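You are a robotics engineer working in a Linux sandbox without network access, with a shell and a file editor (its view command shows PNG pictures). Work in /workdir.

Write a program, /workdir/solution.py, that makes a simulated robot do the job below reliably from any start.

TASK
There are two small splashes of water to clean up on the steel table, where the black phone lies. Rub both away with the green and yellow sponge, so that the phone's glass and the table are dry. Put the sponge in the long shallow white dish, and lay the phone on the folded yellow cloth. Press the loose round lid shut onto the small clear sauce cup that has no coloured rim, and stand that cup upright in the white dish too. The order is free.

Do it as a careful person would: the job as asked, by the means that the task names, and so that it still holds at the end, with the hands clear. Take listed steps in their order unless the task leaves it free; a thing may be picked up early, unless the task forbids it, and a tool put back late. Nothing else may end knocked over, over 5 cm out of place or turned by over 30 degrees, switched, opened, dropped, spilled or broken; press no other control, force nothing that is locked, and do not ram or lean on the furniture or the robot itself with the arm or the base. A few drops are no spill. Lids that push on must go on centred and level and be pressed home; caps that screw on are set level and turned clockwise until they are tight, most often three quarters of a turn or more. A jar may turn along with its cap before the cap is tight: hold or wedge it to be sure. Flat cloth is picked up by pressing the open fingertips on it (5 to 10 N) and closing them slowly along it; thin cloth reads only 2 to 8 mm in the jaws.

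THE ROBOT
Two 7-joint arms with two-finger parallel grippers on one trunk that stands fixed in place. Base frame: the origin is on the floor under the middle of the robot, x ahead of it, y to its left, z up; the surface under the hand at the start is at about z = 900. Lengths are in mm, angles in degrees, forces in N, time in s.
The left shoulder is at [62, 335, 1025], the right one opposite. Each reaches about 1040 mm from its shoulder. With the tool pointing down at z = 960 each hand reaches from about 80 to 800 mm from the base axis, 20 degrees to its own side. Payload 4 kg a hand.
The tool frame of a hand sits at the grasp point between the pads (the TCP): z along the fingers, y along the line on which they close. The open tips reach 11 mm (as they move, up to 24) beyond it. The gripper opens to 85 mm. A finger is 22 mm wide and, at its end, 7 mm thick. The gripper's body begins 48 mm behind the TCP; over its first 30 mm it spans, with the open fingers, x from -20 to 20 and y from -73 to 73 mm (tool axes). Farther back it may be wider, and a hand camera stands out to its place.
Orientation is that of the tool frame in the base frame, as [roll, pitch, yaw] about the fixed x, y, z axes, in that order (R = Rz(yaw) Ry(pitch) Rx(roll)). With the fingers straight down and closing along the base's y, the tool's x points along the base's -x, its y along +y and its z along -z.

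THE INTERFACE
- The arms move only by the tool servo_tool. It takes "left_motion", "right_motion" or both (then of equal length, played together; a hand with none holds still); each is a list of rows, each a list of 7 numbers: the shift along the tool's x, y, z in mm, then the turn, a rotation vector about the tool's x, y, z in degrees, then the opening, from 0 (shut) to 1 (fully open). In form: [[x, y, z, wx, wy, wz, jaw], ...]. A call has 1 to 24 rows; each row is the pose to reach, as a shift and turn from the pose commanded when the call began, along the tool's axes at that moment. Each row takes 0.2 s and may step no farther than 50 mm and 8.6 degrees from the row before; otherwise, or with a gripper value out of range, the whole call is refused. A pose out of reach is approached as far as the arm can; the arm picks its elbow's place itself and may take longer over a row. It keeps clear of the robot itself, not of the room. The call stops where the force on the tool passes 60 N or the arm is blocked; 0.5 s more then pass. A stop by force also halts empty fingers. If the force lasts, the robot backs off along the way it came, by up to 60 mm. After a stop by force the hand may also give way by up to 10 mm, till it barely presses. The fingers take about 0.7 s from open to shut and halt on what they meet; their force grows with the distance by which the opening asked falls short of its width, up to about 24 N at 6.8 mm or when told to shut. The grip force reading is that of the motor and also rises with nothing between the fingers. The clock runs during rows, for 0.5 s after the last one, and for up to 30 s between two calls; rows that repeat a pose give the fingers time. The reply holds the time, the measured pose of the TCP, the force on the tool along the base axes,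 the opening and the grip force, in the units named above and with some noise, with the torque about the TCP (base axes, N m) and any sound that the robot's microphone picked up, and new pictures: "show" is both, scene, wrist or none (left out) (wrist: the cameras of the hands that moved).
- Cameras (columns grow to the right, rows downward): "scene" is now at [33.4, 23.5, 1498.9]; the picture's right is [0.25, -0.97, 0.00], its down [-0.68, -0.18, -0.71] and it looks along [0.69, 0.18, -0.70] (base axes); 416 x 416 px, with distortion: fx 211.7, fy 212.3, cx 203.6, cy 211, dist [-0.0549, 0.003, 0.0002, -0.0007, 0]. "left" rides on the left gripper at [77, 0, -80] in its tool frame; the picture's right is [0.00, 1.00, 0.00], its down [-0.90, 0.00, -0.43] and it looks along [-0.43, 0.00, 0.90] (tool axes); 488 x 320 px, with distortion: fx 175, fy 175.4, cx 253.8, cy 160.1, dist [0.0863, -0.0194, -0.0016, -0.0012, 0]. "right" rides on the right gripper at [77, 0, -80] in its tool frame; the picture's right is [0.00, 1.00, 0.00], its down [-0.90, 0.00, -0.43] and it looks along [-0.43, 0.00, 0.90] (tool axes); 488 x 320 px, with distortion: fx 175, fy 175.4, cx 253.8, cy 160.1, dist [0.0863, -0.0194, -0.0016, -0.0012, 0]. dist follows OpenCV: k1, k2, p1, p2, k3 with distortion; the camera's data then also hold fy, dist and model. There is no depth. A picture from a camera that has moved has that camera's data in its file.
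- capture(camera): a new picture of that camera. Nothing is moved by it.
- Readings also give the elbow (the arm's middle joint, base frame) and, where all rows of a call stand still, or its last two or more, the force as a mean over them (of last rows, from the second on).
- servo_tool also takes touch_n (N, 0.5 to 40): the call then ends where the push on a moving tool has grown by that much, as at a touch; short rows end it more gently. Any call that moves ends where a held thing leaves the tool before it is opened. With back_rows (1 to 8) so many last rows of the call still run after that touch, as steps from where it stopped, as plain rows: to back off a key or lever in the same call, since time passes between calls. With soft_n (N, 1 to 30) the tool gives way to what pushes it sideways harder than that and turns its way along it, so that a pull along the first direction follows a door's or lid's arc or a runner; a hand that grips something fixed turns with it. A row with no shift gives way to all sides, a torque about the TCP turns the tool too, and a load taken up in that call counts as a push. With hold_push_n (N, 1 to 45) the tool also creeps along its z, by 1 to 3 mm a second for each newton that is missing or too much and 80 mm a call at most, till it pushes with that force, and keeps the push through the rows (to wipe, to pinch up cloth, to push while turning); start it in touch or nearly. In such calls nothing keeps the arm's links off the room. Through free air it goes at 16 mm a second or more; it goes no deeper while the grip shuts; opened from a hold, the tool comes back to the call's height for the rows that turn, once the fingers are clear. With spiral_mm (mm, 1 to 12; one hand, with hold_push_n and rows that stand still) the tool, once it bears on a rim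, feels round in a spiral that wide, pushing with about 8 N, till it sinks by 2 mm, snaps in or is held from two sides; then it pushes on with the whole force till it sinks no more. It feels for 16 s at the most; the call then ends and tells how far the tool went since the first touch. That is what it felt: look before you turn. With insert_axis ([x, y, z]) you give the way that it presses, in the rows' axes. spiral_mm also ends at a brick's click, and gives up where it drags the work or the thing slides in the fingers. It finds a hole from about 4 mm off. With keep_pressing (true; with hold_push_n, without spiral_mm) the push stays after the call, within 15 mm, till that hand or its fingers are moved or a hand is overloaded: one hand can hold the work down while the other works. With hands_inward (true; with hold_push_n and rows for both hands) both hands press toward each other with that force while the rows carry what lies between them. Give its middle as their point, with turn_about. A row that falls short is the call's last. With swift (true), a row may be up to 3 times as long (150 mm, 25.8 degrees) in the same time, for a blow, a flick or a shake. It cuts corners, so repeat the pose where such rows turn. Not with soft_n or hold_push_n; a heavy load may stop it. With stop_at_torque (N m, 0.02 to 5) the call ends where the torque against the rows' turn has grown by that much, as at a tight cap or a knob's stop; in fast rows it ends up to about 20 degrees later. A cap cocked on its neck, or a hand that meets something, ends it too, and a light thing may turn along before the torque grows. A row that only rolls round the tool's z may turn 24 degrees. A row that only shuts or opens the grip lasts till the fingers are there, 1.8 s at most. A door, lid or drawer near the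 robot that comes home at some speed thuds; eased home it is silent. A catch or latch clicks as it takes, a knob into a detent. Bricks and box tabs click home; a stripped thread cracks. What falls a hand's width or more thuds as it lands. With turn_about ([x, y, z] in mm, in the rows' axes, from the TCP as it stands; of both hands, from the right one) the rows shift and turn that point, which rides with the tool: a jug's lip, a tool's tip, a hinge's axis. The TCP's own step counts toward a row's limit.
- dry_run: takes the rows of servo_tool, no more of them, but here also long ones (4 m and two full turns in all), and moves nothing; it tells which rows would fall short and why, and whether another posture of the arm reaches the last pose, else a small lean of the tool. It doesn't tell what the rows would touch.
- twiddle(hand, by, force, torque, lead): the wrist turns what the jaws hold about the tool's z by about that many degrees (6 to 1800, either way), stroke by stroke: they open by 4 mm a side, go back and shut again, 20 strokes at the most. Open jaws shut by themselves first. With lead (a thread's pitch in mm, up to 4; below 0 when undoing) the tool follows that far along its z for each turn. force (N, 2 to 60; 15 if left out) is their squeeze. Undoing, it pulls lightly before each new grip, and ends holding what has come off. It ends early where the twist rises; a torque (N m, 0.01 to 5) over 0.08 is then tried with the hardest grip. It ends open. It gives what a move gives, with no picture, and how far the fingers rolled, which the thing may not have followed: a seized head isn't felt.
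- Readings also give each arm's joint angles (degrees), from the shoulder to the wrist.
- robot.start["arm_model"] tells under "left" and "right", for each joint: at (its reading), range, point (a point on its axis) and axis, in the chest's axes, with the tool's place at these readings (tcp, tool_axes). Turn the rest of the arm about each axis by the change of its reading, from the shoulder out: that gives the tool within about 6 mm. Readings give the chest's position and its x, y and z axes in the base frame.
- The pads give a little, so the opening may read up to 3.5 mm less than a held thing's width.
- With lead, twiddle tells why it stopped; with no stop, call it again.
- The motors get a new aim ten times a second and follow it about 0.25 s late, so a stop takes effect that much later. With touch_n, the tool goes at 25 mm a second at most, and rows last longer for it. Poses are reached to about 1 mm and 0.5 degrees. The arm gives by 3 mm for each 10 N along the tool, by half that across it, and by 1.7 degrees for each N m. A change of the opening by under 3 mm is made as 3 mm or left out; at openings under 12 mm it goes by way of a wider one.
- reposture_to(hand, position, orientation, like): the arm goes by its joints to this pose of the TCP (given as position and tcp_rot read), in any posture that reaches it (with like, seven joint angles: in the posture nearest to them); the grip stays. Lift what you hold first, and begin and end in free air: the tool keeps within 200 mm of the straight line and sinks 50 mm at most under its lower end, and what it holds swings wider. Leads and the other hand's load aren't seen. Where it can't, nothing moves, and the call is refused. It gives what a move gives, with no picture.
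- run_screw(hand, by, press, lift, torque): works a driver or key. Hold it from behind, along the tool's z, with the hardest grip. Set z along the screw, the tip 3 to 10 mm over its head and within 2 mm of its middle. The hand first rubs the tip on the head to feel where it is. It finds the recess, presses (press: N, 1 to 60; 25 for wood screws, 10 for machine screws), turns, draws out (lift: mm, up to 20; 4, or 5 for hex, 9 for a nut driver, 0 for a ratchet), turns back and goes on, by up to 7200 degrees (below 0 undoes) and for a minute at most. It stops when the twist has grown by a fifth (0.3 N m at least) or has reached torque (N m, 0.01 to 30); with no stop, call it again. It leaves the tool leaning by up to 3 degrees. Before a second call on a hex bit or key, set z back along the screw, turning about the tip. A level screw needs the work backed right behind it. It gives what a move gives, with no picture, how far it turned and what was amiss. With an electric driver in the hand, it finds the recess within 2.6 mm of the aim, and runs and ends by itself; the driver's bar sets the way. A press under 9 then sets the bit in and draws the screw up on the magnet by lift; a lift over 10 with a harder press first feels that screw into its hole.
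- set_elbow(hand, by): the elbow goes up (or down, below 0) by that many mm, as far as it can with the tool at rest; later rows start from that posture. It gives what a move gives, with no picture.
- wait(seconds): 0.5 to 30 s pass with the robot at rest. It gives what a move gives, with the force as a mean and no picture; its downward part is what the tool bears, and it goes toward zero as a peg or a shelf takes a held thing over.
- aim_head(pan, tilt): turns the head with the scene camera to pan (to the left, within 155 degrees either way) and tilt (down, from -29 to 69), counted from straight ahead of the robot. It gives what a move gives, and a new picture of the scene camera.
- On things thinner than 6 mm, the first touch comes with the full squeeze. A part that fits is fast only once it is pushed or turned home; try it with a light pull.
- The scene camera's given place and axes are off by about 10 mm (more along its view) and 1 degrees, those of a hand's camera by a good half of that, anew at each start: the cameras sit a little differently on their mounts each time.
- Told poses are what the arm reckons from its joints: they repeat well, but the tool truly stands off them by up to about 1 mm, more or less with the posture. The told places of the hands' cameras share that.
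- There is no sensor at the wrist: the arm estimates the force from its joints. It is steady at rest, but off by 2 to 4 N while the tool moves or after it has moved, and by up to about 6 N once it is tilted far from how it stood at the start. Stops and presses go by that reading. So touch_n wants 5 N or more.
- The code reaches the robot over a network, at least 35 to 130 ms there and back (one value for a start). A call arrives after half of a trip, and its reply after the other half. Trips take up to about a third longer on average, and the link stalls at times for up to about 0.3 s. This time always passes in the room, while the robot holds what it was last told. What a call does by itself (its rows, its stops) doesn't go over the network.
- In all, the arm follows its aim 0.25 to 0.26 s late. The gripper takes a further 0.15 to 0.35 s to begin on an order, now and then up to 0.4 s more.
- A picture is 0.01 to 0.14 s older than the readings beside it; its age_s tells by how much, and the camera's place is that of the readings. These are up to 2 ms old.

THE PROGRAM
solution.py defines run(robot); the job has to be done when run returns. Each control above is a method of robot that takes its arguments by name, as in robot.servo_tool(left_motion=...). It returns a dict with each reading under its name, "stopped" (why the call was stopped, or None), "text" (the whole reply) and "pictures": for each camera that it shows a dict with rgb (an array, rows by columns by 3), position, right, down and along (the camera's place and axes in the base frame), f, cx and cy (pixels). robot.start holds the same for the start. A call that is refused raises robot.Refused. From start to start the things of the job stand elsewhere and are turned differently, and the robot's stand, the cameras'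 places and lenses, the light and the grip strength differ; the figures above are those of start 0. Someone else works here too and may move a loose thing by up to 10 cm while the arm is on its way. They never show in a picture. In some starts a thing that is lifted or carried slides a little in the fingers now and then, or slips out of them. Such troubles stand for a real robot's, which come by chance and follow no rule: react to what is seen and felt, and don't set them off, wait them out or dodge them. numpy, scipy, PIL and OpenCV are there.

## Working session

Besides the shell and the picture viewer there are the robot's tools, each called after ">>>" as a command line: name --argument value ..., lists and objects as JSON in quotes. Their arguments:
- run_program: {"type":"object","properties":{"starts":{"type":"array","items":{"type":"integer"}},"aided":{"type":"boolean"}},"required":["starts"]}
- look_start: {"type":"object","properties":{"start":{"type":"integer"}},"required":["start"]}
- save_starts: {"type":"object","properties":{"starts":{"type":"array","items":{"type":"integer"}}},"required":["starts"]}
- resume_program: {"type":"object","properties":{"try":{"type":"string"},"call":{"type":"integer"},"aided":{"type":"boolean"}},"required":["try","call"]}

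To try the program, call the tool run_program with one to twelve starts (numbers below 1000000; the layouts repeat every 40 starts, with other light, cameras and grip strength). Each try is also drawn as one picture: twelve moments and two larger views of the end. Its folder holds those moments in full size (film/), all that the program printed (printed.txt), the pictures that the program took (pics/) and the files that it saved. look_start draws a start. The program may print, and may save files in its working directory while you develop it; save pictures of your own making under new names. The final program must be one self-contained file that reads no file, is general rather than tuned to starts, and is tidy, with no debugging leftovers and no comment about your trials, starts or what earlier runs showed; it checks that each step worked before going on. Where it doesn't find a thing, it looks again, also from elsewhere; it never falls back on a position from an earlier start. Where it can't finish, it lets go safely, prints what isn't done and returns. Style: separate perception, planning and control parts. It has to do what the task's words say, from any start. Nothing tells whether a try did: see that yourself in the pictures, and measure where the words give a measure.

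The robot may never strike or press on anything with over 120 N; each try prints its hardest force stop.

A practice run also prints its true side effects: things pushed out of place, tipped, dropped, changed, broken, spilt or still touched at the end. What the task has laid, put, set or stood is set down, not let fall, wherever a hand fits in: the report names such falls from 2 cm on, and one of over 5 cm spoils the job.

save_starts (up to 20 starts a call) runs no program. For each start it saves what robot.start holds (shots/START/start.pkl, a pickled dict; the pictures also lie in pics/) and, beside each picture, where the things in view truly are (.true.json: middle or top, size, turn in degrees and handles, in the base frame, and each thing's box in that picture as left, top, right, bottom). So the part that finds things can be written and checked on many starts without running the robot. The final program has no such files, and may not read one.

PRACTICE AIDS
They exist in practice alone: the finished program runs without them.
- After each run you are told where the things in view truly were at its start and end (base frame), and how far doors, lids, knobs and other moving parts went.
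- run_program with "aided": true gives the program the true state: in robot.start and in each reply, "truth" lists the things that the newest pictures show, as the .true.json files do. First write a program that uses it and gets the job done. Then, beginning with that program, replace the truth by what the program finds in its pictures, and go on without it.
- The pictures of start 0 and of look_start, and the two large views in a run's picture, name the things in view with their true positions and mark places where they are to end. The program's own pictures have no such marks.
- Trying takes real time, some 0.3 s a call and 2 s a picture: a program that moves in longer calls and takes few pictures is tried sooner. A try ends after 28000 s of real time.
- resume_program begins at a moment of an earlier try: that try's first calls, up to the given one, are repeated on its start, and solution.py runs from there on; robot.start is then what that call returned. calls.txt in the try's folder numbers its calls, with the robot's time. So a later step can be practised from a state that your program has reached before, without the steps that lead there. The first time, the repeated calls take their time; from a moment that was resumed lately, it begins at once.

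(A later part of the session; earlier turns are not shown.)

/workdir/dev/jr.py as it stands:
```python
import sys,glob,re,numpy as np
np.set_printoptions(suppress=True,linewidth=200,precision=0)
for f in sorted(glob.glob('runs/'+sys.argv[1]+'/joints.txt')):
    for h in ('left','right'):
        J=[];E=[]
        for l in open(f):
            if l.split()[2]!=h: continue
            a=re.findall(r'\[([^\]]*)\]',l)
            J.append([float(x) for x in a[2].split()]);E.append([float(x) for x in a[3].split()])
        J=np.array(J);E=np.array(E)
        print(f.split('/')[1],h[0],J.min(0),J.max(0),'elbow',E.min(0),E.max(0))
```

>>> run_program --starts '[120,121,122,123,124,125,126,127,128,129,130,131]' --aided true

```text
start 120: the program ran to its end; ended at 378 s after 209 calls; force stops 0; side effects: none; picture: runs/037_start120/film.png
truly, at the start (base frame, mm): sponge middle [489.0, 93.0, 916.0]; ladle rest top [548.0, 311.0, 904.0], turned 27.0 degrees; sauce cup middle [674.0, -34.0, 920.0], turned 93.0 degrees; ladle rest middle [548.0, 311.0, 912.0], turned 27.0 degrees; mobile phone middle [781.0, -188.0, 904.0], turned 19.0 degrees; folded cleaning cloth middle [780.0, 155.0, 910.0], turned -90.0 degrees; lid side flap middle [640.0, -332.0, 933.0], turned to 15.7 degrees (shut 104.0, open 0.0)
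truly, at the end (base frame, mm): sponge middle [570.0, 258.0, 920.0]; ladle rest top [548.0, 311.0, 904.0], turned 27.0 degrees; sauce cup middle [523.0, 362.0, 924.0], turned 134.0 degrees; ladle rest middle [548.0, 311.0, 912.0], turned 27.0 degrees; mobile phone middle [777.0, 159.0, 925.0], turned 77.0 degrees; folded cleaning cloth middle [780.0, 155.0, 910.0], turned -90.0 degrees; box lid middle [529.0, -618.0, 961.0], turned to 98.4 degrees (shut 98.0, open 0.0); fried-chicken box middle [558.0, -606.0, 959.0], turned -67.0 degrees; sauce cup lid middle [523.0, 362.0, 942.0], turned -32.0 degrees; lid side flap middle [600.0, -559.0, 908.0], turned to 1.3 degrees (shut 104.0, open 0.0); box lid middle [616.0, -444.0, 916.0], turned to 7.8 degrees (shut 98.0, open 0.0); box lid middle [639.0, -491.0, 916.0], turned to 9.8 degrees (shut 98.0, open 0.0); fried-chicken box middle [699.0, -465.0, 987.0], turned 80.0 degrees; fried-chicken box middle [704.0, -550.0, 982.0], turned 54.0 degrees; lid side flap middle [640.0, -332.0, 933.0], turned to 15.7 degrees (shut 104.0, open 0.0); corner tab middle [718.0, 569.0, 901.0], turned to 0.0 degrees (shut 88.0, open 0.0)
truly, parts that move: lid side flap turns from 104 (shut) to 0 (open) degrees: 15.7 at the start, 1.3 to 15.7 on the way, 1.3 at the end; corner tab turns from 88 (shut) to 0 (open) degrees: 0 at the start, 0 to 0 on the way, 0 at the end; corner tab turns from 89 (shut) to 0 (open) degrees: 0 at the start, 0 to 0 on the way, 0 at the end; box lid turns from 98 (shut) to 0 (open) degrees: 98.4 at the start, 98.4 to 98.4 on the way, 98.4 at the end; box lid turns from 98 (shut) to 0 (open) degrees: 7.8 at the start, 7.8 to 7.8 on the way, 7.8 at the end; lid side flap turns from 104 (shut) to 0 (open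) degrees: 15.7 at the start, 15.7 to 15.7 on the way, 15.7 at the end; box lid turns from 98 (shut) to 0 (open) degrees: 9.8 at the start, 9.8 to 9.8 on the way, 9.8 at the end; lid side flap turns from 104 (shut) to 0 (open) degrees: 1.3 at the start, 1.3 to 1.3 on the way, 1.3 at the end

start 121: the program ran to its end; ended at 379 s after 199 calls; force stops 0; side effects: none; picture: runs/037_start121/film.png
truly, at the start (base frame, mm): sponge middle [378.0, -36.0, 916.0]; ladle rest top [433.0, 408.0, 904.0], turned -92.0 degrees; sauce cup middle [469.0, 79.0, 920.0], turned -149.0 degrees; ladle rest middle [433.0, 408.0, 912.0], turned -92.0 degrees; mobile phone middle [700.0, -194.0, 904.0], turned -64.0 degrees; folded cleaning cloth middle [680.0, 155.0, 910.0], turned -90.0 degrees; lid side flap middle [540.0, -332.0, 933.0], turned to 15.7 degrees (shut 104.0, open 0.0); lid side flap middle [774.0, 275.0, 1016.0], turned to -0.0 degrees (shut 101.0, open 0.0); rice meal box middle [685.0, 395.0, 929.0], turned -88.0 degrees; box lid middle [771.0, 398.0, 1025.0], turned to -8.0 degrees (shut 97.0, open 0.0)
truly, at the end (base frame, mm): sponge middle [489.0, 403.0, 920.0]; ladle rest top [433.0, 408.0, 904.0], turned -92.0 degrees; sauce cup middle [363.0, 411.0, 924.0], turned -75.0 degrees; ladle rest middle [433.0, 408.0, 912.0], turned -92.0 degrees; mobile phone middle [687.0, 162.0, 925.0], turned -45.0 degrees; folded cleaning cloth middle [680.0, 155.0, 910.0], turned -90.0 degrees; box lid middle [429.0, -618.0, 961.0], turned to 98.4 degrees (shut 98.0, open 0.0); fried-chicken box middle [458.0, -606.0, 959.0], turned -67.0 degrees; sauce cup lid middle [363.0, 411.0, 942.0], turned -16.0 degrees; fried-chicken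 box middle [599.0, -465.0, 987.0], turned 80.0 degrees; fried-chicken box middle [604.0, -550.0, 982.0], turned 54.0 degrees; lid side flap middle [500.0, -559.0, 908.0], turned to 1.3 degrees (shut 104.0, open 0.0); lid side flap middle [475.0, -589.0, 903.0], turned to 3.6 degrees (shut 104.0, open 0.0); box lid middle [515.0, -444.0, 916.0], turned to 7.8 degrees (shut 98.0, open 0.0); box lid middle [538.0, -492.0, 916.0], turned to 9.8 degrees (shut 98.0, open 0.0); lid side flap middle [540.0, -332.0, 933.0], turned to 15.7 degrees (shut 104.0, open 0.0)
truly, parts that move: lid side flap turns from 104 (shut) to 0 (open) degrees: 15.7 at the start, 15.7 to 15.7 on the way, 15.7 at the end; lid side flap turns from 101 (shut) to 0 (open) degrees: -0 at the start, -0 to -0 on the way, -0 at the end; box lid turns from 97 (shut) to 0 (open) degrees: -8 at the start, -8 to -8 on the way, -8 at the end; corner tab turns from 89 (shut) to 0 (open) degrees: 0 at the start, 0 to 0 on the way, 0 at the end; corner tab turns from 88 (shut) to 0 (open) degrees: 0 at the start, 0 to 0 on the way, 0 at the end; lid side flap turns from 101 (shut) to 0 (open) degrees: -0 at the start, -0 to -0 on the way, -0 at the end; front wall panel turns from 83 (shut) to 0 (open) degrees: 0 at the start, 0 to 0 on the way, 0 at the end; front wall panel turns from 82 (shut) to 0 (open) degrees: 0 at the start, 0 to 0 on the way, 0 at the end

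start 122: the program ran to its end; ended at 359 s after 197 calls; force stops 0; side effects: none; picture: runs/037_start122/film.png
truly, at the start (base frame, mm): sponge middle [569.0, 0.0, 916.0]; ladle rest top [550.0, 200.0, 904.0], turned 0.0 degrees; sauce cup middle [703.0, -61.0, 920.0], turned -64.0 degrees; ladle rest middle [550.0, 200.0, 912.0], turned 0.0 degrees; mobile phone middle [800.0, -194.0, 904.0], turned -64.0 degrees; folded cleaning cloth middle [749.0, 156.0, 910.0], turned 1.0 degrees; lid side flap middle [640.0, -332.0, 933.0], turned to 15.7 degrees (shut 104.0, open 0.0); box lid middle [615.0, -444.0, 916.0], turned to 7.8 degrees (shut 98.0, open 0.0); fried-chicken box middle [699.0, -465.0, 987.0], turned 80.0 degrees; box lid middle [638.0, -492.0, 916.0], turned to 9.8 degrees (shut 98.0, open 0.0)
truly, at the end (base frame, mm): sponge middle [542.0, 144.0, 920.0]; ladle rest top [550.0, 200.0, 904.0], turned 0.0 degrees; sauce cup middle [551.0, 261.0, 924.0], turned -35.0 degrees; ladle rest middle [550.0, 200.0, 912.0], turned 0.0 degrees; mobile phone middle [736.0, 148.0, 925.0], turned -57.0 degrees; folded cleaning cloth middle [749.0, 156.0, 910.0], turned 1.0 degrees; box lid middle [529.0, -618.0, 961.0], turned to 98.4 degrees (shut 98.0, open 0.0); fried-chicken box middle [558.0, -606.0, 959.0], turned -67.0 degrees; lid side flap middle [600.0, -559.0, 908.0], turned to 1.3 degrees (shut 104.0, open 0.0); box lid middle [615.0, -444.0, 916.0], turned to 7.8 degrees (shut 98.0, open 0.0); box lid middle [638.0, -492.0, 916.0], turned to 9.8 degrees (shut 98.0, open 0.0); fried-chicken box middle [699.0, -465.0, 987.0], turned 80.0 degrees; fried-chicken box middle [704.0, -550.0, 982.0], turned 54.0 degrees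; sauce cup lid middle [551.0, 261.0, 942.0], turned -45.0 degrees; lid side flap middle [640.0, -332.0, 933.0], turned to 15.7 degrees (shut 104.0, open 0.0); corner tab middle [718.0, 569.0, 901.0], turned to 0.0 degrees (shut 88.0, open 0.0)
truly, parts that move: lid side flap turns from 104 (shut) to 0 (open) degrees: 15.7 at the start, 15.7 to 15.7 on the way, 15.7 at the end; box lid turns from 98 (shut) to 0 (open) degrees: 7.8 at the start, 7.8 to 7.8 on the way, 7.8 at the end; box lid turns from 98 (shut) to 0 (open) degrees: 9.8 at the start, 9.8 to 9.8 on the way, 9.8 at the end; corner tab turns from 88 (shut) to 0 (open) degrees: 0 at the start, 0 to 0 on the way, 0 at the end; box lid turns from 98 (shut) to 0 (open) degrees: 98.4 at the start, 98.4 to 98.4 on the way, 98.4 at the end; lid side flap turns from 104 (shut) to 0 (open) degrees: 15.7 at the start, 15.7 to 15.7 on the way, 15.7 at the end; lid side flap turns from 104 (shut) to 0 (open) degrees: 1.3 at the start, 1.3 to 1.3 on the way, 1.3 at the end; lid side flap turns from 104 (shut) to 0 (open) degrees: 3.6 at the start, 3.6 to 3.6 on the way, 3.6 at the end

start 123: the program ran to its end; ended at 355 s after 197 calls; force stops 0; side effects: none; picture: runs/037_start123/film.png
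truly, at the start (base frame, mm): sponge middle [457.0, -74.0, 916.0]; ladle rest top [521.0, 157.0, 904.0], turned -10.0 degrees; sauce cup middle [611.0, -239.0, 920.0], turned 93.0 degrees; ladle rest middle [521.0, 157.0, 912.0], turned -10.0 degrees; mobile phone middle [750.0, -244.0, 904.0], turned -64.0 degrees; folded cleaning cloth middle [730.0, 105.0, 910.0], turned -90.0 degrees; rice meal box middle [735.0, 345.0, 929.0], turned -88.0 degrees; lid side flap middle [590.0, -382.0, 933.0], turned to 15.7 degrees (shut 104.0, open 0.0); lid side flap middle [824.0, 225.0, 1016.0], turned to -0.0 degrees (shut 101.0, open 0.0); box lid middle [821.0, 348.0, 1025.0], turned to -8.0 degrees (shut 97.0, open 0.0)
truly, at the end (base frame, mm): sponge middle [505.0, 102.0, 920.0]; ladle rest top [521.0, 157.0, 904.0], turned -10.0 degrees; sauce cup middle [534.0, 225.0, 924.0], turned 142.0 degrees; ladle rest middle [521.0, 157.0, 912.0], turned -10.0 degrees; mobile phone middle [734.0, 110.0, 925.0], turned -61.0 degrees; folded cleaning cloth middle [730.0, 105.0, 910.0], turned -90.0 degrees; box lid middle [479.0, -668.0, 961.0], turned to 98.4 degrees (shut 98.0, open 0.0); fried-chicken box middle [508.0, -656.0, 959.0], turned -67.0 degrees; box lid middle [565.0, -494.0, 916.0], turned to 7.8 degrees (shut 98.0, open 0.0); fried-chicken box middle [649.0, -515.0, 987.0], turned 80.0 degrees; lid side flap middle [550.0, -609.0, 908.0], turned to 1.3 degrees (shut 104.0, open 0.0); box lid middle [588.0, -542.0, 916.0], turned to 9.8 degrees (shut 98.0, open 0.0); lid side flap middle [525.0, -639.0, 903.0], turned to 3.6 degrees (shut 104.0, open 0.0); fried-chicken box middle [654.0, -600.0, 982.0], turned 54.0 degrees; lid side flap middle [590.0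, -382.0, 933.0], turned to 15.7 degrees (shut 104.0, open 0.0); corner tab middle [668.0, 519.0, 901.0], turned to 0.0 degrees (shut 88.0, open 0.0)
truly, parts that move: lid side flap turns from 104 (shut) to 0 (open) degrees: 15.7 at the start, 15.7 to 15.7 on the way, 15.7 at the end; lid side flap turns from 101 (shut) to 0 (open) degrees: -0 at the start, -0 to -0 on the way, -0 at the end; box lid turns from 97 (shut) to 0 (open) degrees: -8 at the start, -8 to -8 on the way, -8 at the end; corner tab turns from 89 (shut) to 0 (open) degrees: 0 at the start, 0 to 0 on the way, 0 at the end; corner tab turns from 88 (shut) to 0 (open) degrees: 0 at the start, 0 to 0 on the way, 0 at the end; front wall panel turns from 83 (shut) to 0 (open) degrees: 0 at the start, 0 to 0 on the way, 0 at the end; lid side flap turns from 101 (shut) to 0 (open) degrees: -0 at the start, -0 to -0 on the way, -0 at the end; lid side flap turns from 104 (shut) to 0 (open) degrees: 15.7 at the start, 15.7 to 15.7 on the way, 15.7 at the end

start 124: the program ran to its end; ended at 338 s after 192 calls; force stops 0; side effects: none; picture: runs/037_start124/film.png
truly, at the start (base frame, mm): sponge middle [494.0, -27.0, 916.0]; ladle rest top [532.0, 210.0, 904.0], turned 20.0 degrees; sauce cup middle [717.0, -119.0, 920.0], turned 160.0 degrees; ladle rest middle [532.0, 210.0, 912.0], turned 20.0 degrees; mobile phone middle [800.0, -244.0, 904.0], turned -64.0 degrees; folded cleaning cloth middle [780.0, 105.0, 910.0], turned -90.0 degrees
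truly, at the end (base frame, mm): sponge middle [549.0, 155.0, 920.0]; ladle rest top [532.0, 210.0, 904.0], turned 20.0 degrees; sauce cup middle [512.0, 264.0, 924.0], turned -164.0 degrees; ladle rest middle [532.0, 210.0, 912.0], turned 20.0 degrees; mobile phone middle [781.0, 100.0, 925.0], turned -66.0 degrees; folded cleaning cloth middle [780.0, 105.0, 910.0], turned -90.0 degrees; box lid middle [529.0, -668.0, 961.0], turned to 98.4 degrees (shut 98.0, open 0.0); fried-chicken box middle [558.0, -656.0, 959.0], turned -67.0 degrees; box lid middle [615.0, -494.0, 916.0], turned to 7.8 degrees (shut 98.0, open 0.0); lid side flap middle [600.0, -609.0, 908.0], turned to 1.3 degrees (shut 104.0, open 0.0); box lid middle [638.0, -542.0, 916.0], turned to 9.8 degrees (shut 98.0, open 0.0); fried-chicken box middle [699.0, -515.0, 987.0], turned 80.0 degrees; sauce cup lid middle [512.0, 264.0, 942.0], turned -54.0 degrees; lid side flap middle [640.0, -382.0, 933.0], turned to 15.7 degrees (shut 104.0, open 0.0); fried-chicken box middle [704.0, -600.0, 982.0], turned 54.0 degrees; corner tab middle [718.0, 519.0, 901.0], turned to 0.0 degrees (shut 88.0, open 0.0)
truly, parts that move: corner tab turns from 89 (shut) to 0 (open) degrees: 0 at the start, 0 to 0 on the way, 0 at the end; corner tab turns from 88 (shut) to 0 (open) degrees: 0 at the start, 0 to 0 on the way, 0 at the end; box lid turns from 98 (shut) to 0 (open) degrees: 98.4 at the start, 98.4 to 98.4 on the way, 98.4 at the end; box lid turns from 98 (shut) to 0 (open) degrees: 7.8 at the start, 7.8 to 7.8 on the way, 7.8 at the end; lid side flap turns from 104 (shut) to 0 (open) degrees: 15.7 at the start, 15.7 to 15.7 on the way, 15.7 at the end; box lid turns from 98 (shut) to 0 (open) degrees: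 9.8 at the start, 9.8 to 9.8 on the way, 9.8 at the end; lid side flap turns from 104 (shut) to 0 (open) degrees: 1.3 at the start, 1.3 to 1.3 on the way, 1.3 at the end; box lid turns from 97 (shut) to 0 (open) degrees: -8 at the start, -8 to -8 on the way, -8 at the end

start 125: the program ran to its end; ended at 382 s after 199 calls; force stops 0; side effects: none; picture: runs/037_start125/film.png
truly, at the start (base frame, mm): sponge middle [435.0, -34.0, 916.0]; ladle rest top [523.0, 186.0, 904.0], turned -176.0 degrees; sauce cup middle [671.0, 6.0, 920.0], turned -1.0 degrees; ladle rest middle [523.0, 186.0, 912.0], turned -176.0 degrees; mobile phone middle [750.0, -194.0, 904.0], turned -64.0 degrees; folded cleaning cloth middle [730.0, 155.0, 910.0], turned -90.0 degrees; lid side flap middle [590.0, -332.0, 933.0], turned to 15.7 degrees (shut 104.0, open 0.0); box lid middle [565.0, -444.0, 916.0], turned to 7.8 degrees (shut 98.0, open 0.0); fried-chicken box middle [649.0, -465.0, 987.0], turned 80.0 degrees; sauce cup lid middle [780.0, -20.0, 905.0], turned -90.0 degrees; box lid middle [588.0, -492.0, 916.0], turned to 9.8 degrees (shut 98.0, open 0.0)
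truly, at the end (base frame, mm): sponge middle [523.0, 127.0, 920.0]; ladle rest top [523.0, 186.0, 904.0], turned -176.0 degrees; sauce cup middle [520.0, 244.0, 924.0], turned 17.0 degrees; ladle rest middle [523.0, 186.0, 912.0], turned -176.0 degrees; mobile phone middle [728.0, 154.0, 925.0], turned -60.0 degrees; folded cleaning cloth middle [730.0, 155.0, 910.0], turned -90.0 degrees; box lid middle [479.0, -618.0, 961.0], turned to 98.4 degrees (shut 98.0, open 0.0); fried-chicken box middle [508.0, -606.0, 959.0], turned -67.0 degrees; lid side flap middle [525.0, -589.0, 903.0], turned to 3.6 degrees (shut 104.0, open 0.0); lid side flap middle [550.0, -559.0, 908.0], turned to 1.3 degrees (shut 104.0, open 0.0); fried-chicken box middle [649.0, -465.0, 987.0], turned 80.0 degrees; box lid middle [565.0, -444.0, 916.0], turned to 7.8 degrees (shut 98.0, open 0.0); fried-chicken box middle [654.0, -550.0, 982.0], turned 54.0 degrees; box lid middle [588.0, -492.0, 916.0], turned to 9.8 degrees (shut 98.0, open 0.0); lid side flap middle [590.0, -332.0, 933.0], turned to 15.7 degrees (shut 104.0, open 0.0); sauce cup lid middle [520.0, 244.0, 942.0], turned -56.0 degrees
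truly, parts that move: lid side flap turns from 104 (shut) to 0 (open) degrees: 15.7 at the start, 1.3 to 15.7 on the way, 15.7 at the end; box lid turns from 98 (shut) to 0 (open) degrees: 7.8 at the start, 7.8 to 7.8 on the way, 7.8 at the end; box lid turns from 98 (shut) to 0 (open) degrees: 9.8 at the start, 9.8 to 9.8 on the way, 9.8 at the end; corner tab turns from 89 (shut) to 0 (open) degrees: 0 at the start, 0 to 0 on the way, 0 at the end; corner tab turns from 88 (shut) to 0 (open) degrees: 0 at the start, 0 to 0 on the way, 0 at the end; front wall panel turns from 83 (shut) to 0 (open) degrees: 0 at the start, 0 to 0 on the way, 0 at the end; front wall panel turns from 82 (shut) to 0 (open) degrees: 0 at the start, 0 to 0 on the way, 0 at the end; box lid turns from 98 (shut) to 0 (open) degrees: 98.4 at the start, 98.4 to 98.4 on the way, 98.4 at the end

start 126: the program ran to its end; ended at 620 s after 339 calls; force stops 0; side effects: none; picture: runs/037_start126/film.png
truly, at the start (base frame, mm): sponge middle [581.0, -14.0, 916.0]; ladle rest top [547.0, 382.0, 904.0], turned -79.0 degrees; sauce cup middle [698.0, -61.0, 920.0], turned 75.0 degrees; ladle rest middle [547.0, 382.0, 912.0], turned -79.0 degrees; mobile phone middle [800.0, -194.0, 904.0], turned -64.0 degrees; folded cleaning cloth middle [780.0, 155.0, 910.0], turned -90.0 degrees; lid side flap middle [640.0, -332.0, 933.0], turned to 15.7 degrees (shut 104.0, open 0.0); box lid middle [616.0, -444.0, 916.0], turned to 7.8 degrees (shut 98.0, open 0.0); fried-chicken box middle [699.0, -465.0, 987.0], turned 80.0 degrees; box lid middle [639.0, -491.0, 916.0], turned to 9.8 degrees (shut 98.0, open 0.0)
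truly, at the end (base frame, mm): sponge middle [601.0, 391.0, 920.0]; ladle rest top [547.0, 382.0, 904.0], turned -79.0 degrees; sauce cup middle [480.0, 369.0, 924.0], turned 115.0 degrees; ladle rest middle [547.0, 382.0, 912.0], turned -79.0 degrees; mobile phone middle [779.0, 153.0, 925.0], turned -60.0 degrees; folded cleaning cloth middle [780.0, 155.0, 910.0], turned -90.0 degrees; box lid middle [529.0, -618.0, 961.0], turned to 98.4 degrees (shut 98.0, open 0.0); fried-chicken box middle [558.0, -606.0, 959.0], turned -67.0 degrees; sauce cup lid middle [480.0, 369.0, 942.0], turned -33.0 degrees; lid side flap middle [600.0, -559.0, 908.0], turned to 1.3 degrees (shut 104.0, open 0.0); box lid middle [616.0, -444.0, 916.0], turned to 7.8 degrees (shut 98.0, open 0.0); box lid middle [639.0, -491.0, 916.0], turned to 9.8 degrees (shut 98.0, open 0.0); fried-chicken box middle [699.0, -465.0, 987.0], turned 80.0 degrees; fried-chicken box middle [704.0, -550.0, 982.0], turned 54.0 degrees; lid side flap middle [640.0, -332.0, 933.0], turned to 15.7 degrees (shut 104.0, open 0.0); corner tab middle [718.0, 569.0, 901.0], turned to 0.0 degrees (shut 88.0, open 0.0)
truly, parts that move: lid side flap turns from 104 (shut) to 0 (open) degrees: 15.7 at the start, 1.3 to 15.7 on the way, 1.3 at the end; box lid turns from 98 (shut) to 0 (open) degrees: 7.8 at the start, 7.8 to 7.8 on the way, 7.8 at the end; box lid turns from 98 (shut) to 0 (open) degrees: 9.8 at the start, 9.8 to 9.8 on the way, 9.8 at the end; corner tab turns from 88 (shut) to 0 (open) degrees: 0 at the start, 0 to 0 on the way, 0 at the end; box lid turns from 98 (shut) to 0 (open) degrees: 98.4 at the start, 98.4 to 98.4 on the way, 98.4 at the end; lid side flap turns from 104 (shut) to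 0 (open) degrees: 15.7 at the start, 15.7 to 15.7 on the way, 15.7 at the end; lid side flap turns from 104 (shut) to 0 (open) degrees: 1.3 at the start, 1.3 to 1.3 on the way, 1.3 at the end; lid side flap turns from 104 (shut) to 0 (open) degrees: 3.6 at the start, 3.6 to 3.6 on the way, 3.6 at the end
Trouble: it found no way there; nothing moved.
Trouble: the right arm did not arrive (stopped in row 8 (right hand): the held thing left the tool; the commanded pose is now the measured one).
Trouble: the right arm did not arrive (stopped in row 4 (right hand): the held thing left the tool; the commanded pose is now the measured one).

start 127: the program ran to its end; ended at 482 s after 249 calls; force stops 0; side effects: none; picture: runs/037_start127/film.png
truly, at the start (base frame, mm): sponge middle [457.0, -35.0, 916.0]; ladle rest top [488.0, 246.0, 904.0], turned 154.0 degrees; sauce cup middle [627.0, -41.0, 920.0], turned 100.0 degrees; ladle rest middle [488.0, 246.0, 912.0], turned 154.0 degrees; mobile phone middle [750.0, -194.0, 904.0], turned -64.0 degrees; folded cleaning cloth middle [730.0, 155.0, 910.0], turned -90.0 degrees; lid side flap middle [590.0, -332.0, 933.0], turned to 15.7 degrees (shut 104.0, open 0.0); box lid middle [565.0, -444.0, 916.0], turned to 7.8 degrees (shut 98.0, open 0.0); fried-chicken box middle [649.0, -465.0, 987.0], turned 80.0 degrees; box lid middle [588.0, -492.0, 916.0], turned to 9.8 degrees (shut 98.0, open 0.0); sauce cup lid middle [780.0, -20.0, 905.0], turned -90.0 degrees; rice meal box middle [735.0, 395.0, 929.0], turned -88.0 degrees; lid side flap middle [824.0, 275.0, 1016.0], turned to -0.0 degrees (shut 101.0, open 0.0)
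truly, at the end (base frame, mm): sponge middle [469.0, 205.0, 920.0]; ladle rest top [488.0, 246.0, 904.0], turned 154.0 degrees; sauce cup middle [513.0, 300.0, 924.0], turned 109.0 degrees; ladle rest middle [488.0, 246.0, 912.0], turned 154.0 degrees; mobile phone middle [728.0, 147.0, 925.0], turned -60.0 degrees; folded cleaning cloth middle [730.0, 155.0, 910.0], turned -90.0 degrees; box lid middle [479.0, -618.0, 961.0], turned to 98.4 degrees (shut 98.0, open 0.0); fried-chicken box middle [508.0, -606.0, 959.0], turned -67.0 degrees; lid side flap middle [525.0, -589.0, 903.0], turned to 3.6 degrees (shut 104.0, open 0.0); lid side flap middle [550.0, -559.0, 908.0], turned to 1.3 degrees (shut 104.0, open 0.0); fried-chicken box middle [649.0, -465.0, 987.0], turned 80.0 degrees; box lid middle [565.0, -444.0, 916.0], turned to 7.8 degrees (shut 98.0, open 0.0); fried-chicken box middle [654.0, -550.0, 982.0], turned 54.0 degrees; box lid middle [588.0, -492.0, 916.0], turned to 9.8 degrees (shut 98.0, open 0.0); sauce cup lid middle [513.0, 300.0, 942.0], turned -94.0 degrees; lid side flap middle [590.0, -332.0, 933.0], turned to 15.7 degrees (shut 104.0, open 0.0)
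truly, parts that move: lid side flap turns from 104 (shut) to 0 (open) degrees: 15.7 at the start, 15.7 to 15.7 on the way, 15.7 at the end; box lid turns from 98 (shut) to 0 (open) degrees: 7.8 at the start, 7.8 to 7.8 on the way, 7.8 at the end; box lid turns from 98 (shut) to 0 (open) degrees: 9.8 at the start, 9.8 to 9.8 on the way, 9.8 at the end; lid side flap turns from 101 (shut) to 0 (open) degrees: -0 at the start, -0 to -0 on the way, -0 at the end; lid side flap turns from 104 (shut) to 0 (open) degrees: 15.7 at the start, 1.3 to 15.7 on the way, 15.7 at the end; corner tab turns from 89 (shut) to 0 (open) degrees: 0 at the start, 0 to 0 on the way, 0 at the end; corner tab turns from 88 (shut) to 0 (open) degrees: 0 at the start, 0 to 0 on the way, 0 at the end; front wall panel turns from 83 (shut) to 0 (open) degrees: 0 at the start, 0 to 0 on the way, 0 at the end
Trouble: the right arm did not arrive (stopped in row 4 (right hand): the held thing left the tool; the commanded pose is now the measured one).

start 128: the program ran to its end; ended at 380 s after 197 calls; force stops 0; side effects: none; picture: runs/037_start128/film.png
truly, at the start (base frame, mm): sponge middle [444.0, -82.0, 916.0]; ladle rest top [489.0, 326.0, 904.0], turned -147.0 degrees; sauce cup middle [592.0, -110.0, 920.0], turned 88.0 degrees; ladle rest middle [489.0, 326.0, 912.0], turned -147.0 degrees; mobile phone middle [750.0, -244.0, 904.0], turned -64.0 degrees; folded cleaning cloth middle [730.0, 105.0, 910.0], turned -90.0 degrees; rice meal box middle [735.0, 345.0, 929.0], turned -88.0 degrees; lid side flap middle [824.0, 225.0, 1016.0], turned to -0.0 degrees (shut 101.0, open 0.0); lid side flap middle [590.0, -382.0, 933.0], turned to 15.7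 degrees (shut 104.0, open 0.0); box lid middle [821.0, 348.0, 1025.0], turned to -8.0 degrees (shut 97.0, open 0.0)
truly, at the end (base frame, mm): sponge middle [517.0, 275.0, 920.0]; ladle rest top [489.0, 326.0, 904.0], turned -147.0 degrees; sauce cup middle [458.0, 374.0, 924.0], turned 137.0 degrees; ladle rest middle [489.0, 326.0, 912.0], turned -147.0 degrees; mobile phone middle [733.0, 103.0, 925.0], turned -63.0 degrees; folded cleaning cloth middle [730.0, 105.0, 910.0], turned -90.0 degrees; box lid middle [479.0, -668.0, 961.0], turned to 98.4 degrees (shut 98.0, open 0.0); fried-chicken box middle [508.0, -656.0, 959.0], turned -67.0 degrees; sauce cup lid middle [458.0, 374.0, 942.0], turned -25.0 degrees; box lid middle [565.0, -494.0, 916.0], turned to 7.8 degrees (shut 98.0, open 0.0); fried-chicken box middle [649.0, -515.0, 987.0], turned 80.0 degrees; lid side flap middle [550.0, -609.0, 908.0], turned to 1.3 degrees (shut 104.0, open 0.0); box lid middle [588.0, -542.0, 916.0], turned to 9.8 degrees (shut 98.0, open 0.0); lid side flap middle [525.0, -639.0, 903.0], turned to 3.6 degrees (shut 104.0, open 0.0); fried-chicken box middle [654.0, -600.0, 982.0], turned 54.0 degrees; lid side flap middle [590.0, -382.0, 933.0], turned to 15.7 degrees (shut 104.0, open 0.0)
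truly, parts that move: lid side flap turns from 101 (shut) to 0 (open) degrees: -0 at the start, -0 to -0 on the way, -0 at the end; lid side flap turns from 104 (shut) to 0 (open) degrees: 15.7 at the start, 15.7 to 15.7 on the way, 15.7 at the end; box lid turns from 97 (shut) to 0 (open) degrees: -8 at the start, -8 to -8 on the way, -8 at the end; corner tab turns from 89 (shut) to 0 (open) degrees: 0 at the start, 0 to 0 on the way, 0 at the end; corner tab turns from 88 (shut) to 0 (open) degrees: 0 at the start, 0 to 0 on the way, 0 at the end; front wall panel turns from 83 (shut) to 0 (open) degrees: 0 at the start, 0 to 0 on the way, 0 at the end; front wall panel turns from 82 (shut) to 0 (open) degrees: 0 at the start, 0 to 0 on the way, 0 at the end; lid side flap turns from 101 (shut) to 0 (open) degrees: -0 at the start, -0 to -0 on the way, -0 at the end

start 129: the program ran to its end; ended at 458 s after 251 calls; force stops 0; side effects: none; picture: runs/037_start129/film.png
truly, at the start (base frame, mm): sponge middle [447.0, -34.0, 916.0]; ladle rest top [469.0, 235.0, 904.0], turned 12.0 degrees; sauce cup middle [669.0, -47.0, 920.0], turned -149.0 degrees; ladle rest middle [469.0, 235.0, 912.0], turned 12.0 degrees; mobile phone middle [732.0, -201.0, 904.0], turned 179.0 degrees; folded cleaning cloth middle [751.0, 155.0, 910.0], turned 87.0 degrees; lid side flap middle [590.0, -332.0, 933.0], turned to 15.7 degrees (shut 104.0, open 0.0); box lid middle [566.0, -444.0, 916.0], turned to 7.8 degrees (shut 98.0, open 0.0); fried-chicken box middle [649.0, -465.0, 987.0], turned 80.0 degrees; box lid middle [589.0, -491.0, 916.0], turned to 9.8 degrees (shut 98.0, open 0.0); sauce cup lid middle [780.0, -20.0, 905.0], turned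 -90.0 degrees; lid side flap middle [823.0, 275.0, 1016.0], turned to -0.0 degrees (shut 101.0, open 0.0); rice meal box middle [735.0, 395.0, 929.0], turned -88.0 degrees
truly, at the end (base frame, mm): sponge middle [476.0, 178.0, 920.0]; ladle rest top [469.0, 235.0, 904.0], turned 12.0 degrees; sauce cup middle [458.0, 291.0, 924.0], turned -125.0 degrees; ladle rest middle [469.0, 235.0, 912.0], turned 12.0 degrees; mobile phone middle [748.0, 155.0, 925.0], turned 129.0 degrees; folded cleaning cloth middle [751.0, 155.0, 910.0], turned 87.0 degrees; box lid middle [479.0, -618.0, 961.0], turned to 98.4 degrees (shut 98.0, open 0.0); fried-chicken box middle [508.0, -606.0, 959.0], turned -67.0 degrees; lid side flap middle [525.0, -588.0, 903.0], turned to 3.6 degrees (shut 104.0, open 0.0); lid side flap middle [550.0, -559.0, 908.0], turned to 1.3 degrees (shut 104.0, open 0.0); fried-chicken box middle [649.0, -465.0, 987.0], turned 80.0 degrees; box lid middle [566.0, -444.0, 916.0], turned to 7.8 degrees (shut 98.0, open 0.0); fried-chicken box middle [654.0, -550.0, 982.0], turned 54.0 degrees; box lid middle [589.0, -491.0, 916.0], turned to 9.8 degrees (shut 98.0, open 0.0); sauce cup lid middle [458.0, 291.0, 942.0], turned -64.0 degrees; lid side flap middle [590.0, -332.0, 933.0], turned to 15.7 degrees (shut 104.0, open 0.0)
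truly, parts that move: lid side flap turns from 104 (shut) to 0 (open) degrees: 15.7 at the start, 15.7 to 15.7 on the way, 15.7 at the end; box lid turns from 98 (shut) to 0 (open) degrees: 7.8 at the start, 7.8 to 7.8 on the way, 7.8 at the end; box lid turns from 98 (shut) to 0 (open) degrees: 9.8 at the start, 9.8 to 9.8 on the way, 9.8 at the end; lid side flap turns from 101 (shut) to 0 (open) degrees: -0 at the start, -0 to -0 on the way, -0 at the end; lid side flap turns from 104 (shut) to 0 (open) degrees: 15.7 at the start, 1.3 to 15.7 on the way, 15.7 at the end; corner tab turns from 89 (shut) to 0 (open) degrees: 0 at the start, 0 to 0 on the way, 0 at the end; corner tab turns from 88 (shut) to 0 (open) degrees: 0 at the start, 0 to 0 on the way, 0 at the end; front wall panel turns from 83 (shut) to 0 (open) degrees: 0 at the start, 0 to 0 on the way, 0 at the end
Trouble: the right arm did not arrive (stopped in row 5 (right hand): the held thing left the tool; the commanded pose is now the measured one).

start 130: the program ran to its end; ended at 378 s after 199 calls; force stops 0; side effects: none; picture: runs/037_start130/film.png
truly, at the start (base frame, mm): sponge middle [594.0, -25.0, 916.0]; ladle rest top [559.0, 283.0, 904.0], turned -178.0 degrees; sauce cup middle [718.0, -32.0, 920.0], turned -10.0 degrees; ladle rest middle [559.0, 283.0, 912.0], turned -178.0 degrees; mobile phone middle [800.0, -194.0, 904.0], turned -64.0 degrees; folded cleaning cloth middle [780.0, 155.0, 910.0], turned -90.0 degrees; lid side flap middle [640.0, -332.0, 933.0], turned to 15.7 degrees (shut 104.0, open 0.0); box lid middle [615.0, -444.0, 916.0], turned to 7.8 degrees (shut 98.0, open 0.0); fried-chicken box middle [699.0, -465.0,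 987.0], turned 80.0 degrees
truly, at the end (base frame, mm): sponge middle [563.0, 223.0, 920.0]; ladle rest top [559.0, 283.0, 904.0], turned -178.0 degrees; sauce cup middle [557.0, 340.0, 924.0], turned 23.0 degrees; ladle rest middle [559.0, 283.0, 912.0], turned -178.0 degrees; mobile phone middle [780.0, 153.0, 925.0], turned -60.0 degrees; folded cleaning cloth middle [780.0, 155.0, 910.0], turned -90.0 degrees; box lid middle [529.0, -618.0, 961.0], turned to 98.4 degrees (shut 98.0, open 0.0); fried-chicken box middle [558.0, -606.0, 959.0], turned -67.0 degrees; sauce cup lid middle [557.0, 340.0, 942.0], turned -42.0 degrees; lid side flap middle [600.0, -559.0, 908.0], turned to 1.3 degrees (shut 104.0, open 0.0); box lid middle [615.0, -444.0, 916.0], turned to 7.8 degrees (shut 98.0, open 0.0); box lid middle [638.0, -492.0, 916.0], turned to 9.8 degrees (shut 98.0, open 0.0); fried-chicken box middle [699.0, -465.0, 987.0], turned 80.0 degrees; fried-chicken box middle [704.0, -550.0, 982.0], turned 54.0 degrees; lid side flap middle [640.0, -332.0, 933.0], turned to 15.7 degrees (shut 104.0, open 0.0); corner tab middle [718.0, 569.0, 901.0], turned to 0.0 degrees (shut 88.0, open 0.0)
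truly, parts that move: lid side flap turns from 104 (shut) to 0 (open) degrees: 15.7 at the start, 15.7 to 15.7 on the way, 15.7 at the end; box lid turns from 98 (shut) to 0 (open) degrees: 7.8 at the start, 1.5 to 7.8 on the way, 7.8 at the end; corner tab turns from 88 (shut) to 0 (open) degrees: 0 at the start, 0 to 0 on the way, 0 at the end; box lid turns from 98 (shut) to 0 (open) degrees: 98.4 at the start, 98.4 to 98.4 on the way, 98.4 at the end; box lid turns from 98 (shut) to 0 (open) degrees: 7.8 at the start, 7.8 to 7.8 on the way, 7.8 at the end; lid side flap turns from 104 (shut) to 0 (open) degrees: 15.7 at the start, 15.7 to 15.7 on the way, 15.7 at the end; box lid turns from 98 (shut) to 0 (open) degrees: 9.8 at the start, 9.8 to 9.8 on the way, 9.8 at the end; lid side flap turns from 104 (shut) to 0 (open) degrees: 1.3 at the start, 1.3 to 1.3 on the way, 1.3 at the end

start 131: the program ran to its end; ended at 393 s after 203 calls; force stops 0; side effects: none; picture: runs/037_start131/film.png
truly, at the start (base frame, mm): sponge middle [542.0, -28.0, 916.0]; ladle rest top [580.0, 417.0, 904.0], turned -179.0 degrees; sauce cup middle [650.0, -20.0, 920.0], turned -90.0 degrees; ladle rest middle [580.0, 417.0, 912.0], turned -179.0 degrees; mobile phone middle [750.0, -194.0, 904.0], turned -64.0 degrees; folded cleaning cloth middle [725.0, 136.0, 910.0], turned -72.0 degrees; lid side flap middle [590.0, -332.0, 933.0], turned to 15.7 degrees (shut 104.0, open 0.0); box lid middle [565.0, -444.0, 916.0], turned to 7.8 degrees (shut 98.0, open 0.0); sauce cup lid middle [780.0, -20.0, 905.0], turned -90.0 degrees; fried-chicken box middle [649.0, -465.0, 987.0], turned 80.0 degrees; box lid middle [588.0, -492.0, 916.0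], turned to 9.8 degrees (shut 98.0, open 0.0)
truly, at the end (base frame, mm): sponge middle [581.0, 358.0, 920.0]; ladle rest top [580.0, 417.0, 904.0], turned -179.0 degrees; sauce cup middle [578.0, 476.0, 924.0], turned -30.0 degrees; ladle rest middle [580.0, 417.0, 912.0], turned -179.0 degrees; mobile phone middle [725.0, 135.0, 925.0], turned -56.0 degrees; folded cleaning cloth middle [725.0, 136.0, 910.0], turned -72.0 degrees; box lid middle [479.0, -618.0, 961.0], turned to 98.4 degrees (shut 98.0, open 0.0); fried-chicken box middle [508.0, -606.0, 959.0], turned -67.0 degrees; sauce cup lid middle [578.0, 476.0, 942.0], turned -30.0 degrees; lid side flap middle [525.0, -589.0, 903.0], turned to 3.6 degrees (shut 104.0, open 0.0); lid side flap middle [550.0, -559.0, 908.0], turned to 1.3 degrees (shut 104.0, open 0.0); box lid middle [565.0, -444.0, 916.0], turned to 7.8 degrees (shut 98.0, open 0.0); fried-chicken box middle [649.0, -465.0, 987.0], turned 80.0 degrees; fried-chicken box middle [654.0, -550.0, 982.0], turned 54.0 degrees; box lid middle [588.0, -492.0, 916.0], turned to 9.8 degrees (shut 98.0, open 0.0); lid side flap middle [590.0, -332.0, 933.0], turned to 15.7 degrees (shut 104.0, open 0.0)
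truly, parts that move: lid side flap turns from 104 (shut) to 0 (open) degrees: 15.7 at the start, 15.7 to 15.7 on the way, 15.7 at the end; box lid turns from 98 (shut) to 0 (open) degrees: 7.8 at the start, 7.8 to 7.8 on the way, 7.8 at the end; box lid turns from 98 (shut) to 0 (open) degrees: 9.8 at the start, 9.8 to 9.8 on the way, 9.8 at the end; corner tab turns from 89 (shut) to 0 (open) degrees: 0 at the start, 0 to 0 on the way, 0 at the end; corner tab turns from 88 (shut) to 0 (open) degrees: 0 at the start, 0 to 0 on the way, 0 at the end; front wall panel turns from 83 (shut) to 0 (open) degrees: 0 at the start, 0 to 0 on the way, 0 at the end; front wall panel turns from 82 (shut) to 0 (open) degrees: 0 at the start, 0 to 0 on the way, 0 at the end; box lid turns from 98 (shut) to 0 (open) degrees: 98.4 at the start, 98.4 to 98.4 on the way, 98.4 at the end
```

```bash
cd /workdir; python3 dev/jr.py '037*' | cut -c5-; grep -n -B4 -A3 "no way" runs/037_start126/trace.txt | cut -c1-200;  grep -B6 -A1 "repos" runs/037_start126/joints.txt | sed 's/  */ /g; s/\. / /g; s/\.\]/]/g' | cut -c1-170
```

```text
start120 l [-28. -17. -31.  39. -13.  19. -46.] [ 30.  61.  36. 119.  17. 104.  57.] elbow [ -62.  154. 1231.] [ 383.  375. 1445.]
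start120 r [ -32.   -2.  -42.   42.   -9.   16. -112.] [ 52.  57.  40. 115.  50. 104.  61.] elbow [  50. -385. 1257.] [ 391.  -84. 1445.]
start121 l [ -56.  -26.  -59.   50.  -62.    8. -118.] [113.  52. 131. 138.  72. 104.  80.] elbow [ -71.   68. 1282.] [ 370.  420. 1445.]
start121 r [-34.  -2. -42.  50. -26.  25. -60.] [ 42.  52.  40. 126.  30. 104.  59.] elbow [  47. -382. 1282.] [ 327. -131. 1445.]
start122 l [-31. -17. -35.  53. -13.  25. -47.] [ 24.  50.  29. 113.  21. 104.  58.] elbow [ -64.  205. 1295.] [ 357.  379. 1444.]
start122 r [ -30.   -2.  -42.   37.  -12.   18. -103.] [ 55.  58.  16. 113.  40. 104.  59.] elbow [  44. -377. 1247.] [ 385. -103. 1445.]
start123 l [-26. -16. -41.  63. -12.  42. -54.] [ 11.  31.   9. 110.  27. 104.  63.] elbow [ -58.  300. 1387.] [ 272.  371. 1445.]
start123 r [-10.  -2. -38.  47. -38.  19. -89.] [ 69.  54.  46. 123.  26. 104.  64.] elbow [  46. -346. 1269.] [ 372.  -87. 1445.]
start124 l [-22. -16. -23.  64. -14.  42. -44.] [ 19.  26.  44. 110.  15. 104.  59.] elbow [ -56.  292. 1404.] [ 239.  369. 1445.]
start124 r [ -4.  -3. -28.  43. -23.  14. -96.] [ 64.  56.  54. 116.  21. 105.  59.] elbow [  51. -355. 1256.] [ 385.  -85. 1445.]
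start125 l [-25. -16. -26.  64. -13.  22. -45.] [ 22.  41.  40. 118.  16. 104.  58.] elbow [ -59.  234. 1344.] [ 317.  371. 1445.]
start125 r [ -26.   -2.  -48.   50.  -25.   21. -120.] [ 61.  54.  41. 120.  46. 104.  62.] elbow [  43. -372. 1271.] [ 363. -102. 1445.]
start126 l [-68. -22. -61.  54. -23.  26. -62.] [ 21.  50.  39. 129.  35. 110.  83.] elbow [ -91.  235. 1295.] [ 378.  458. 1445.]
start126 r [ -36.   -8.  -60.   30.  -31. -109. -169.] [ 72.  66.  83. 127. 158. 104.  61.] elbow [   1. -384. 1193.] [ 388.   10. 1446.]
start127 l [-63. -39. -71.  63. -41.  21. -56.] [ 34.  38.  29. 121.  27. 105.  77.] elbow [ -81.  103. 1350.] [ 280.  445. 1445.]
start127 r [-25.  -8. -51.  52. -20.  22. -81.] [ 55.  53.  26. 120.  36. 104.  63.] elbow [  -2. -370. 1278.] [ 381. -111. 1446.]
start128 l [-37. -18. -46.  63. -15.  19. -54.] [ 24.  43.   3. 129.  28. 104.  63.] elbow [ -67.  223. 1334.] [ 324.  386. 1445.]
start128 r [-21.  -2. -35.  49. -37.  23. -56.] [ 72.  53.  72. 123.  25. 107.  85.] elbow [  47. -372. 1276.] [ 366.  -43. 1445.]
start129 l [-48. -28. -59.  63. -27.  19. -58.] [ 27.  44.  22. 131.  36. 104.  57.] elbow [-105.  204. 1328.] [ 323.  403. 1445.]
start129 r [-34.  -7. -51.  33. -35.  21. -65.] [ 67.  60.  46. 120.  38. 104.  98.] elbow [  10. -437. 1234.] [ 421.  -90. 1446.]
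start130 l [-171.  -29. -112.   53.  -23.   23.  -12.] [ 24.  49.  13. 114.  10. 108.  57.] elbow [ -59.  143. 1301.] [ 352.  421. 1444.]
start130 r [ -27.   -2.  -58.   31.  -19.   17. -104.] [ 53.  62.  33. 115.  46. 104.  59.] elbow [  41. -372. 1221.] [ 405. -108. 1445.]
start131 l [-27. -17. -29.  64. -11.  25. -46.] [ 18.  41.  35. 110.  17. 104.  57.] elbow [ -62.  252. 1342.] [ 326.  374. 1443.]
start131 r [-39. -31. -80.  36. -38.  12. -62.] [114.  62. 130. 120.  34. 112. 121.] elbow [  45. -571. 1229.] [ 384.   -5. 1445.]
212-156  303.8      lower -> 3.5
213-159  308.1      match -> sponge [600.9 389.8] yaw 56 base 904.0 s=0.91 err [-0.1 -1.2] z 920.0 tilt None
214-159  308.1  stow_phone
215-159  308.1    check_dry splash
216:162  317.0      !! Refused('it found no way there; nothing moved')
217-162  317.0  take_stock
218-162  317.0    let_go
219-188  370.9    match -> cloth [776.7 152.8] yaw 0 base 900.0 s=0.91 err [-3.3 -2.2] z 910.0 tilt 0
156 servo right [595.9 381.8 941.7] [179.9 -41.1 55.7] J [ 59.4 64.2 28.5 34.5 143.4 -45 -163 ] E [ 259 -5.9 1206 ] wipe_up/set_down/lower
157 servo right [595.1 381.4 940.3] [-179.8 -41 56 ] J [ 59.2 64.2 28.2 34.6 143 -45.1 -162.2] E [ 260.3 -6.9 1206 ] wipe_up/set_down
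158 servo right [569.5 343 993.1] [179.8 -40.9 56.2] J [ 62.1 53.5 28.7 48.7 142.7 -43.2 -157.6] E [ 224.1 -31.9 1273 ] wipe_up/set_down
160 servo right [ 515.1 -169.5 971.7] [-179.8 -25.6 20 ] J [ 71.9 23.1 70.9 114.4 134.3 -39.8 -135.8] E [ 122 -170.9 1409.8] stow_phone/check_dry
162 servo right [ 399.6 -517.5 1201.4] [-179.7 0 0.1] J [ 20.7 22.2 82.8 66.7 156.5 -109 -126.3] E [ 218 -282.1 1412.1] stow_phone/check_dry
163 servo right [ 400.1 -519.4 1200.4] [179.6 -0.1 0.1] J [ 21.2 22.2 83.2 67.1 156.8 -108.2 -126.3] E [ 218 -280.9 1411.8] take_stock
164 repos right [ 399.9 -519.4 1200.4] [179.7 -0.2 0 ] J [-23 11 8.4 65.7 -1.5 103 30.9] E [ 132.8 -366.9 1437.8] take_stock
165 servo left [ 362.3 361.1 1124.4] [-179.9 -25.5 10.1] J [-38.9 -21.7 -20.5 112.3 -12.1 63 11.1] E [ -65.9 234.9 1414.9] take_stock
167 servo left [ 536.7 300.5 1124.6] [179.9 -25.4 29.7] J [-29 15.3 -56.8 87 35.2 71.8 -62.4] E [ 147.9 387.9 1432.1] take_stock
169 servo left [ 399.2 518.5 1200.7] [179.9 -0.1 0.2] J [-67.9 19.4 -61.4 64.1 17.5 105.5 12.7] E [ 102.1 458.2 1424.2] take_stock
170 repos left [ 399.4 518.8 1200.6] [-179.9 0 0.3] J [-23.1 11.1 8.2 65.6 -1.6 103.4 30.6] E [ 133 366.9 1437 ] take_stock
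171 servo left [ 624.2 121.2 1126.7] [179.7 -25.6 -25 ] J [ 12.3 22 -10.1 70.1 1.9 62.6 3.7] E [ 214 301.9 1414.9] take_stock
```

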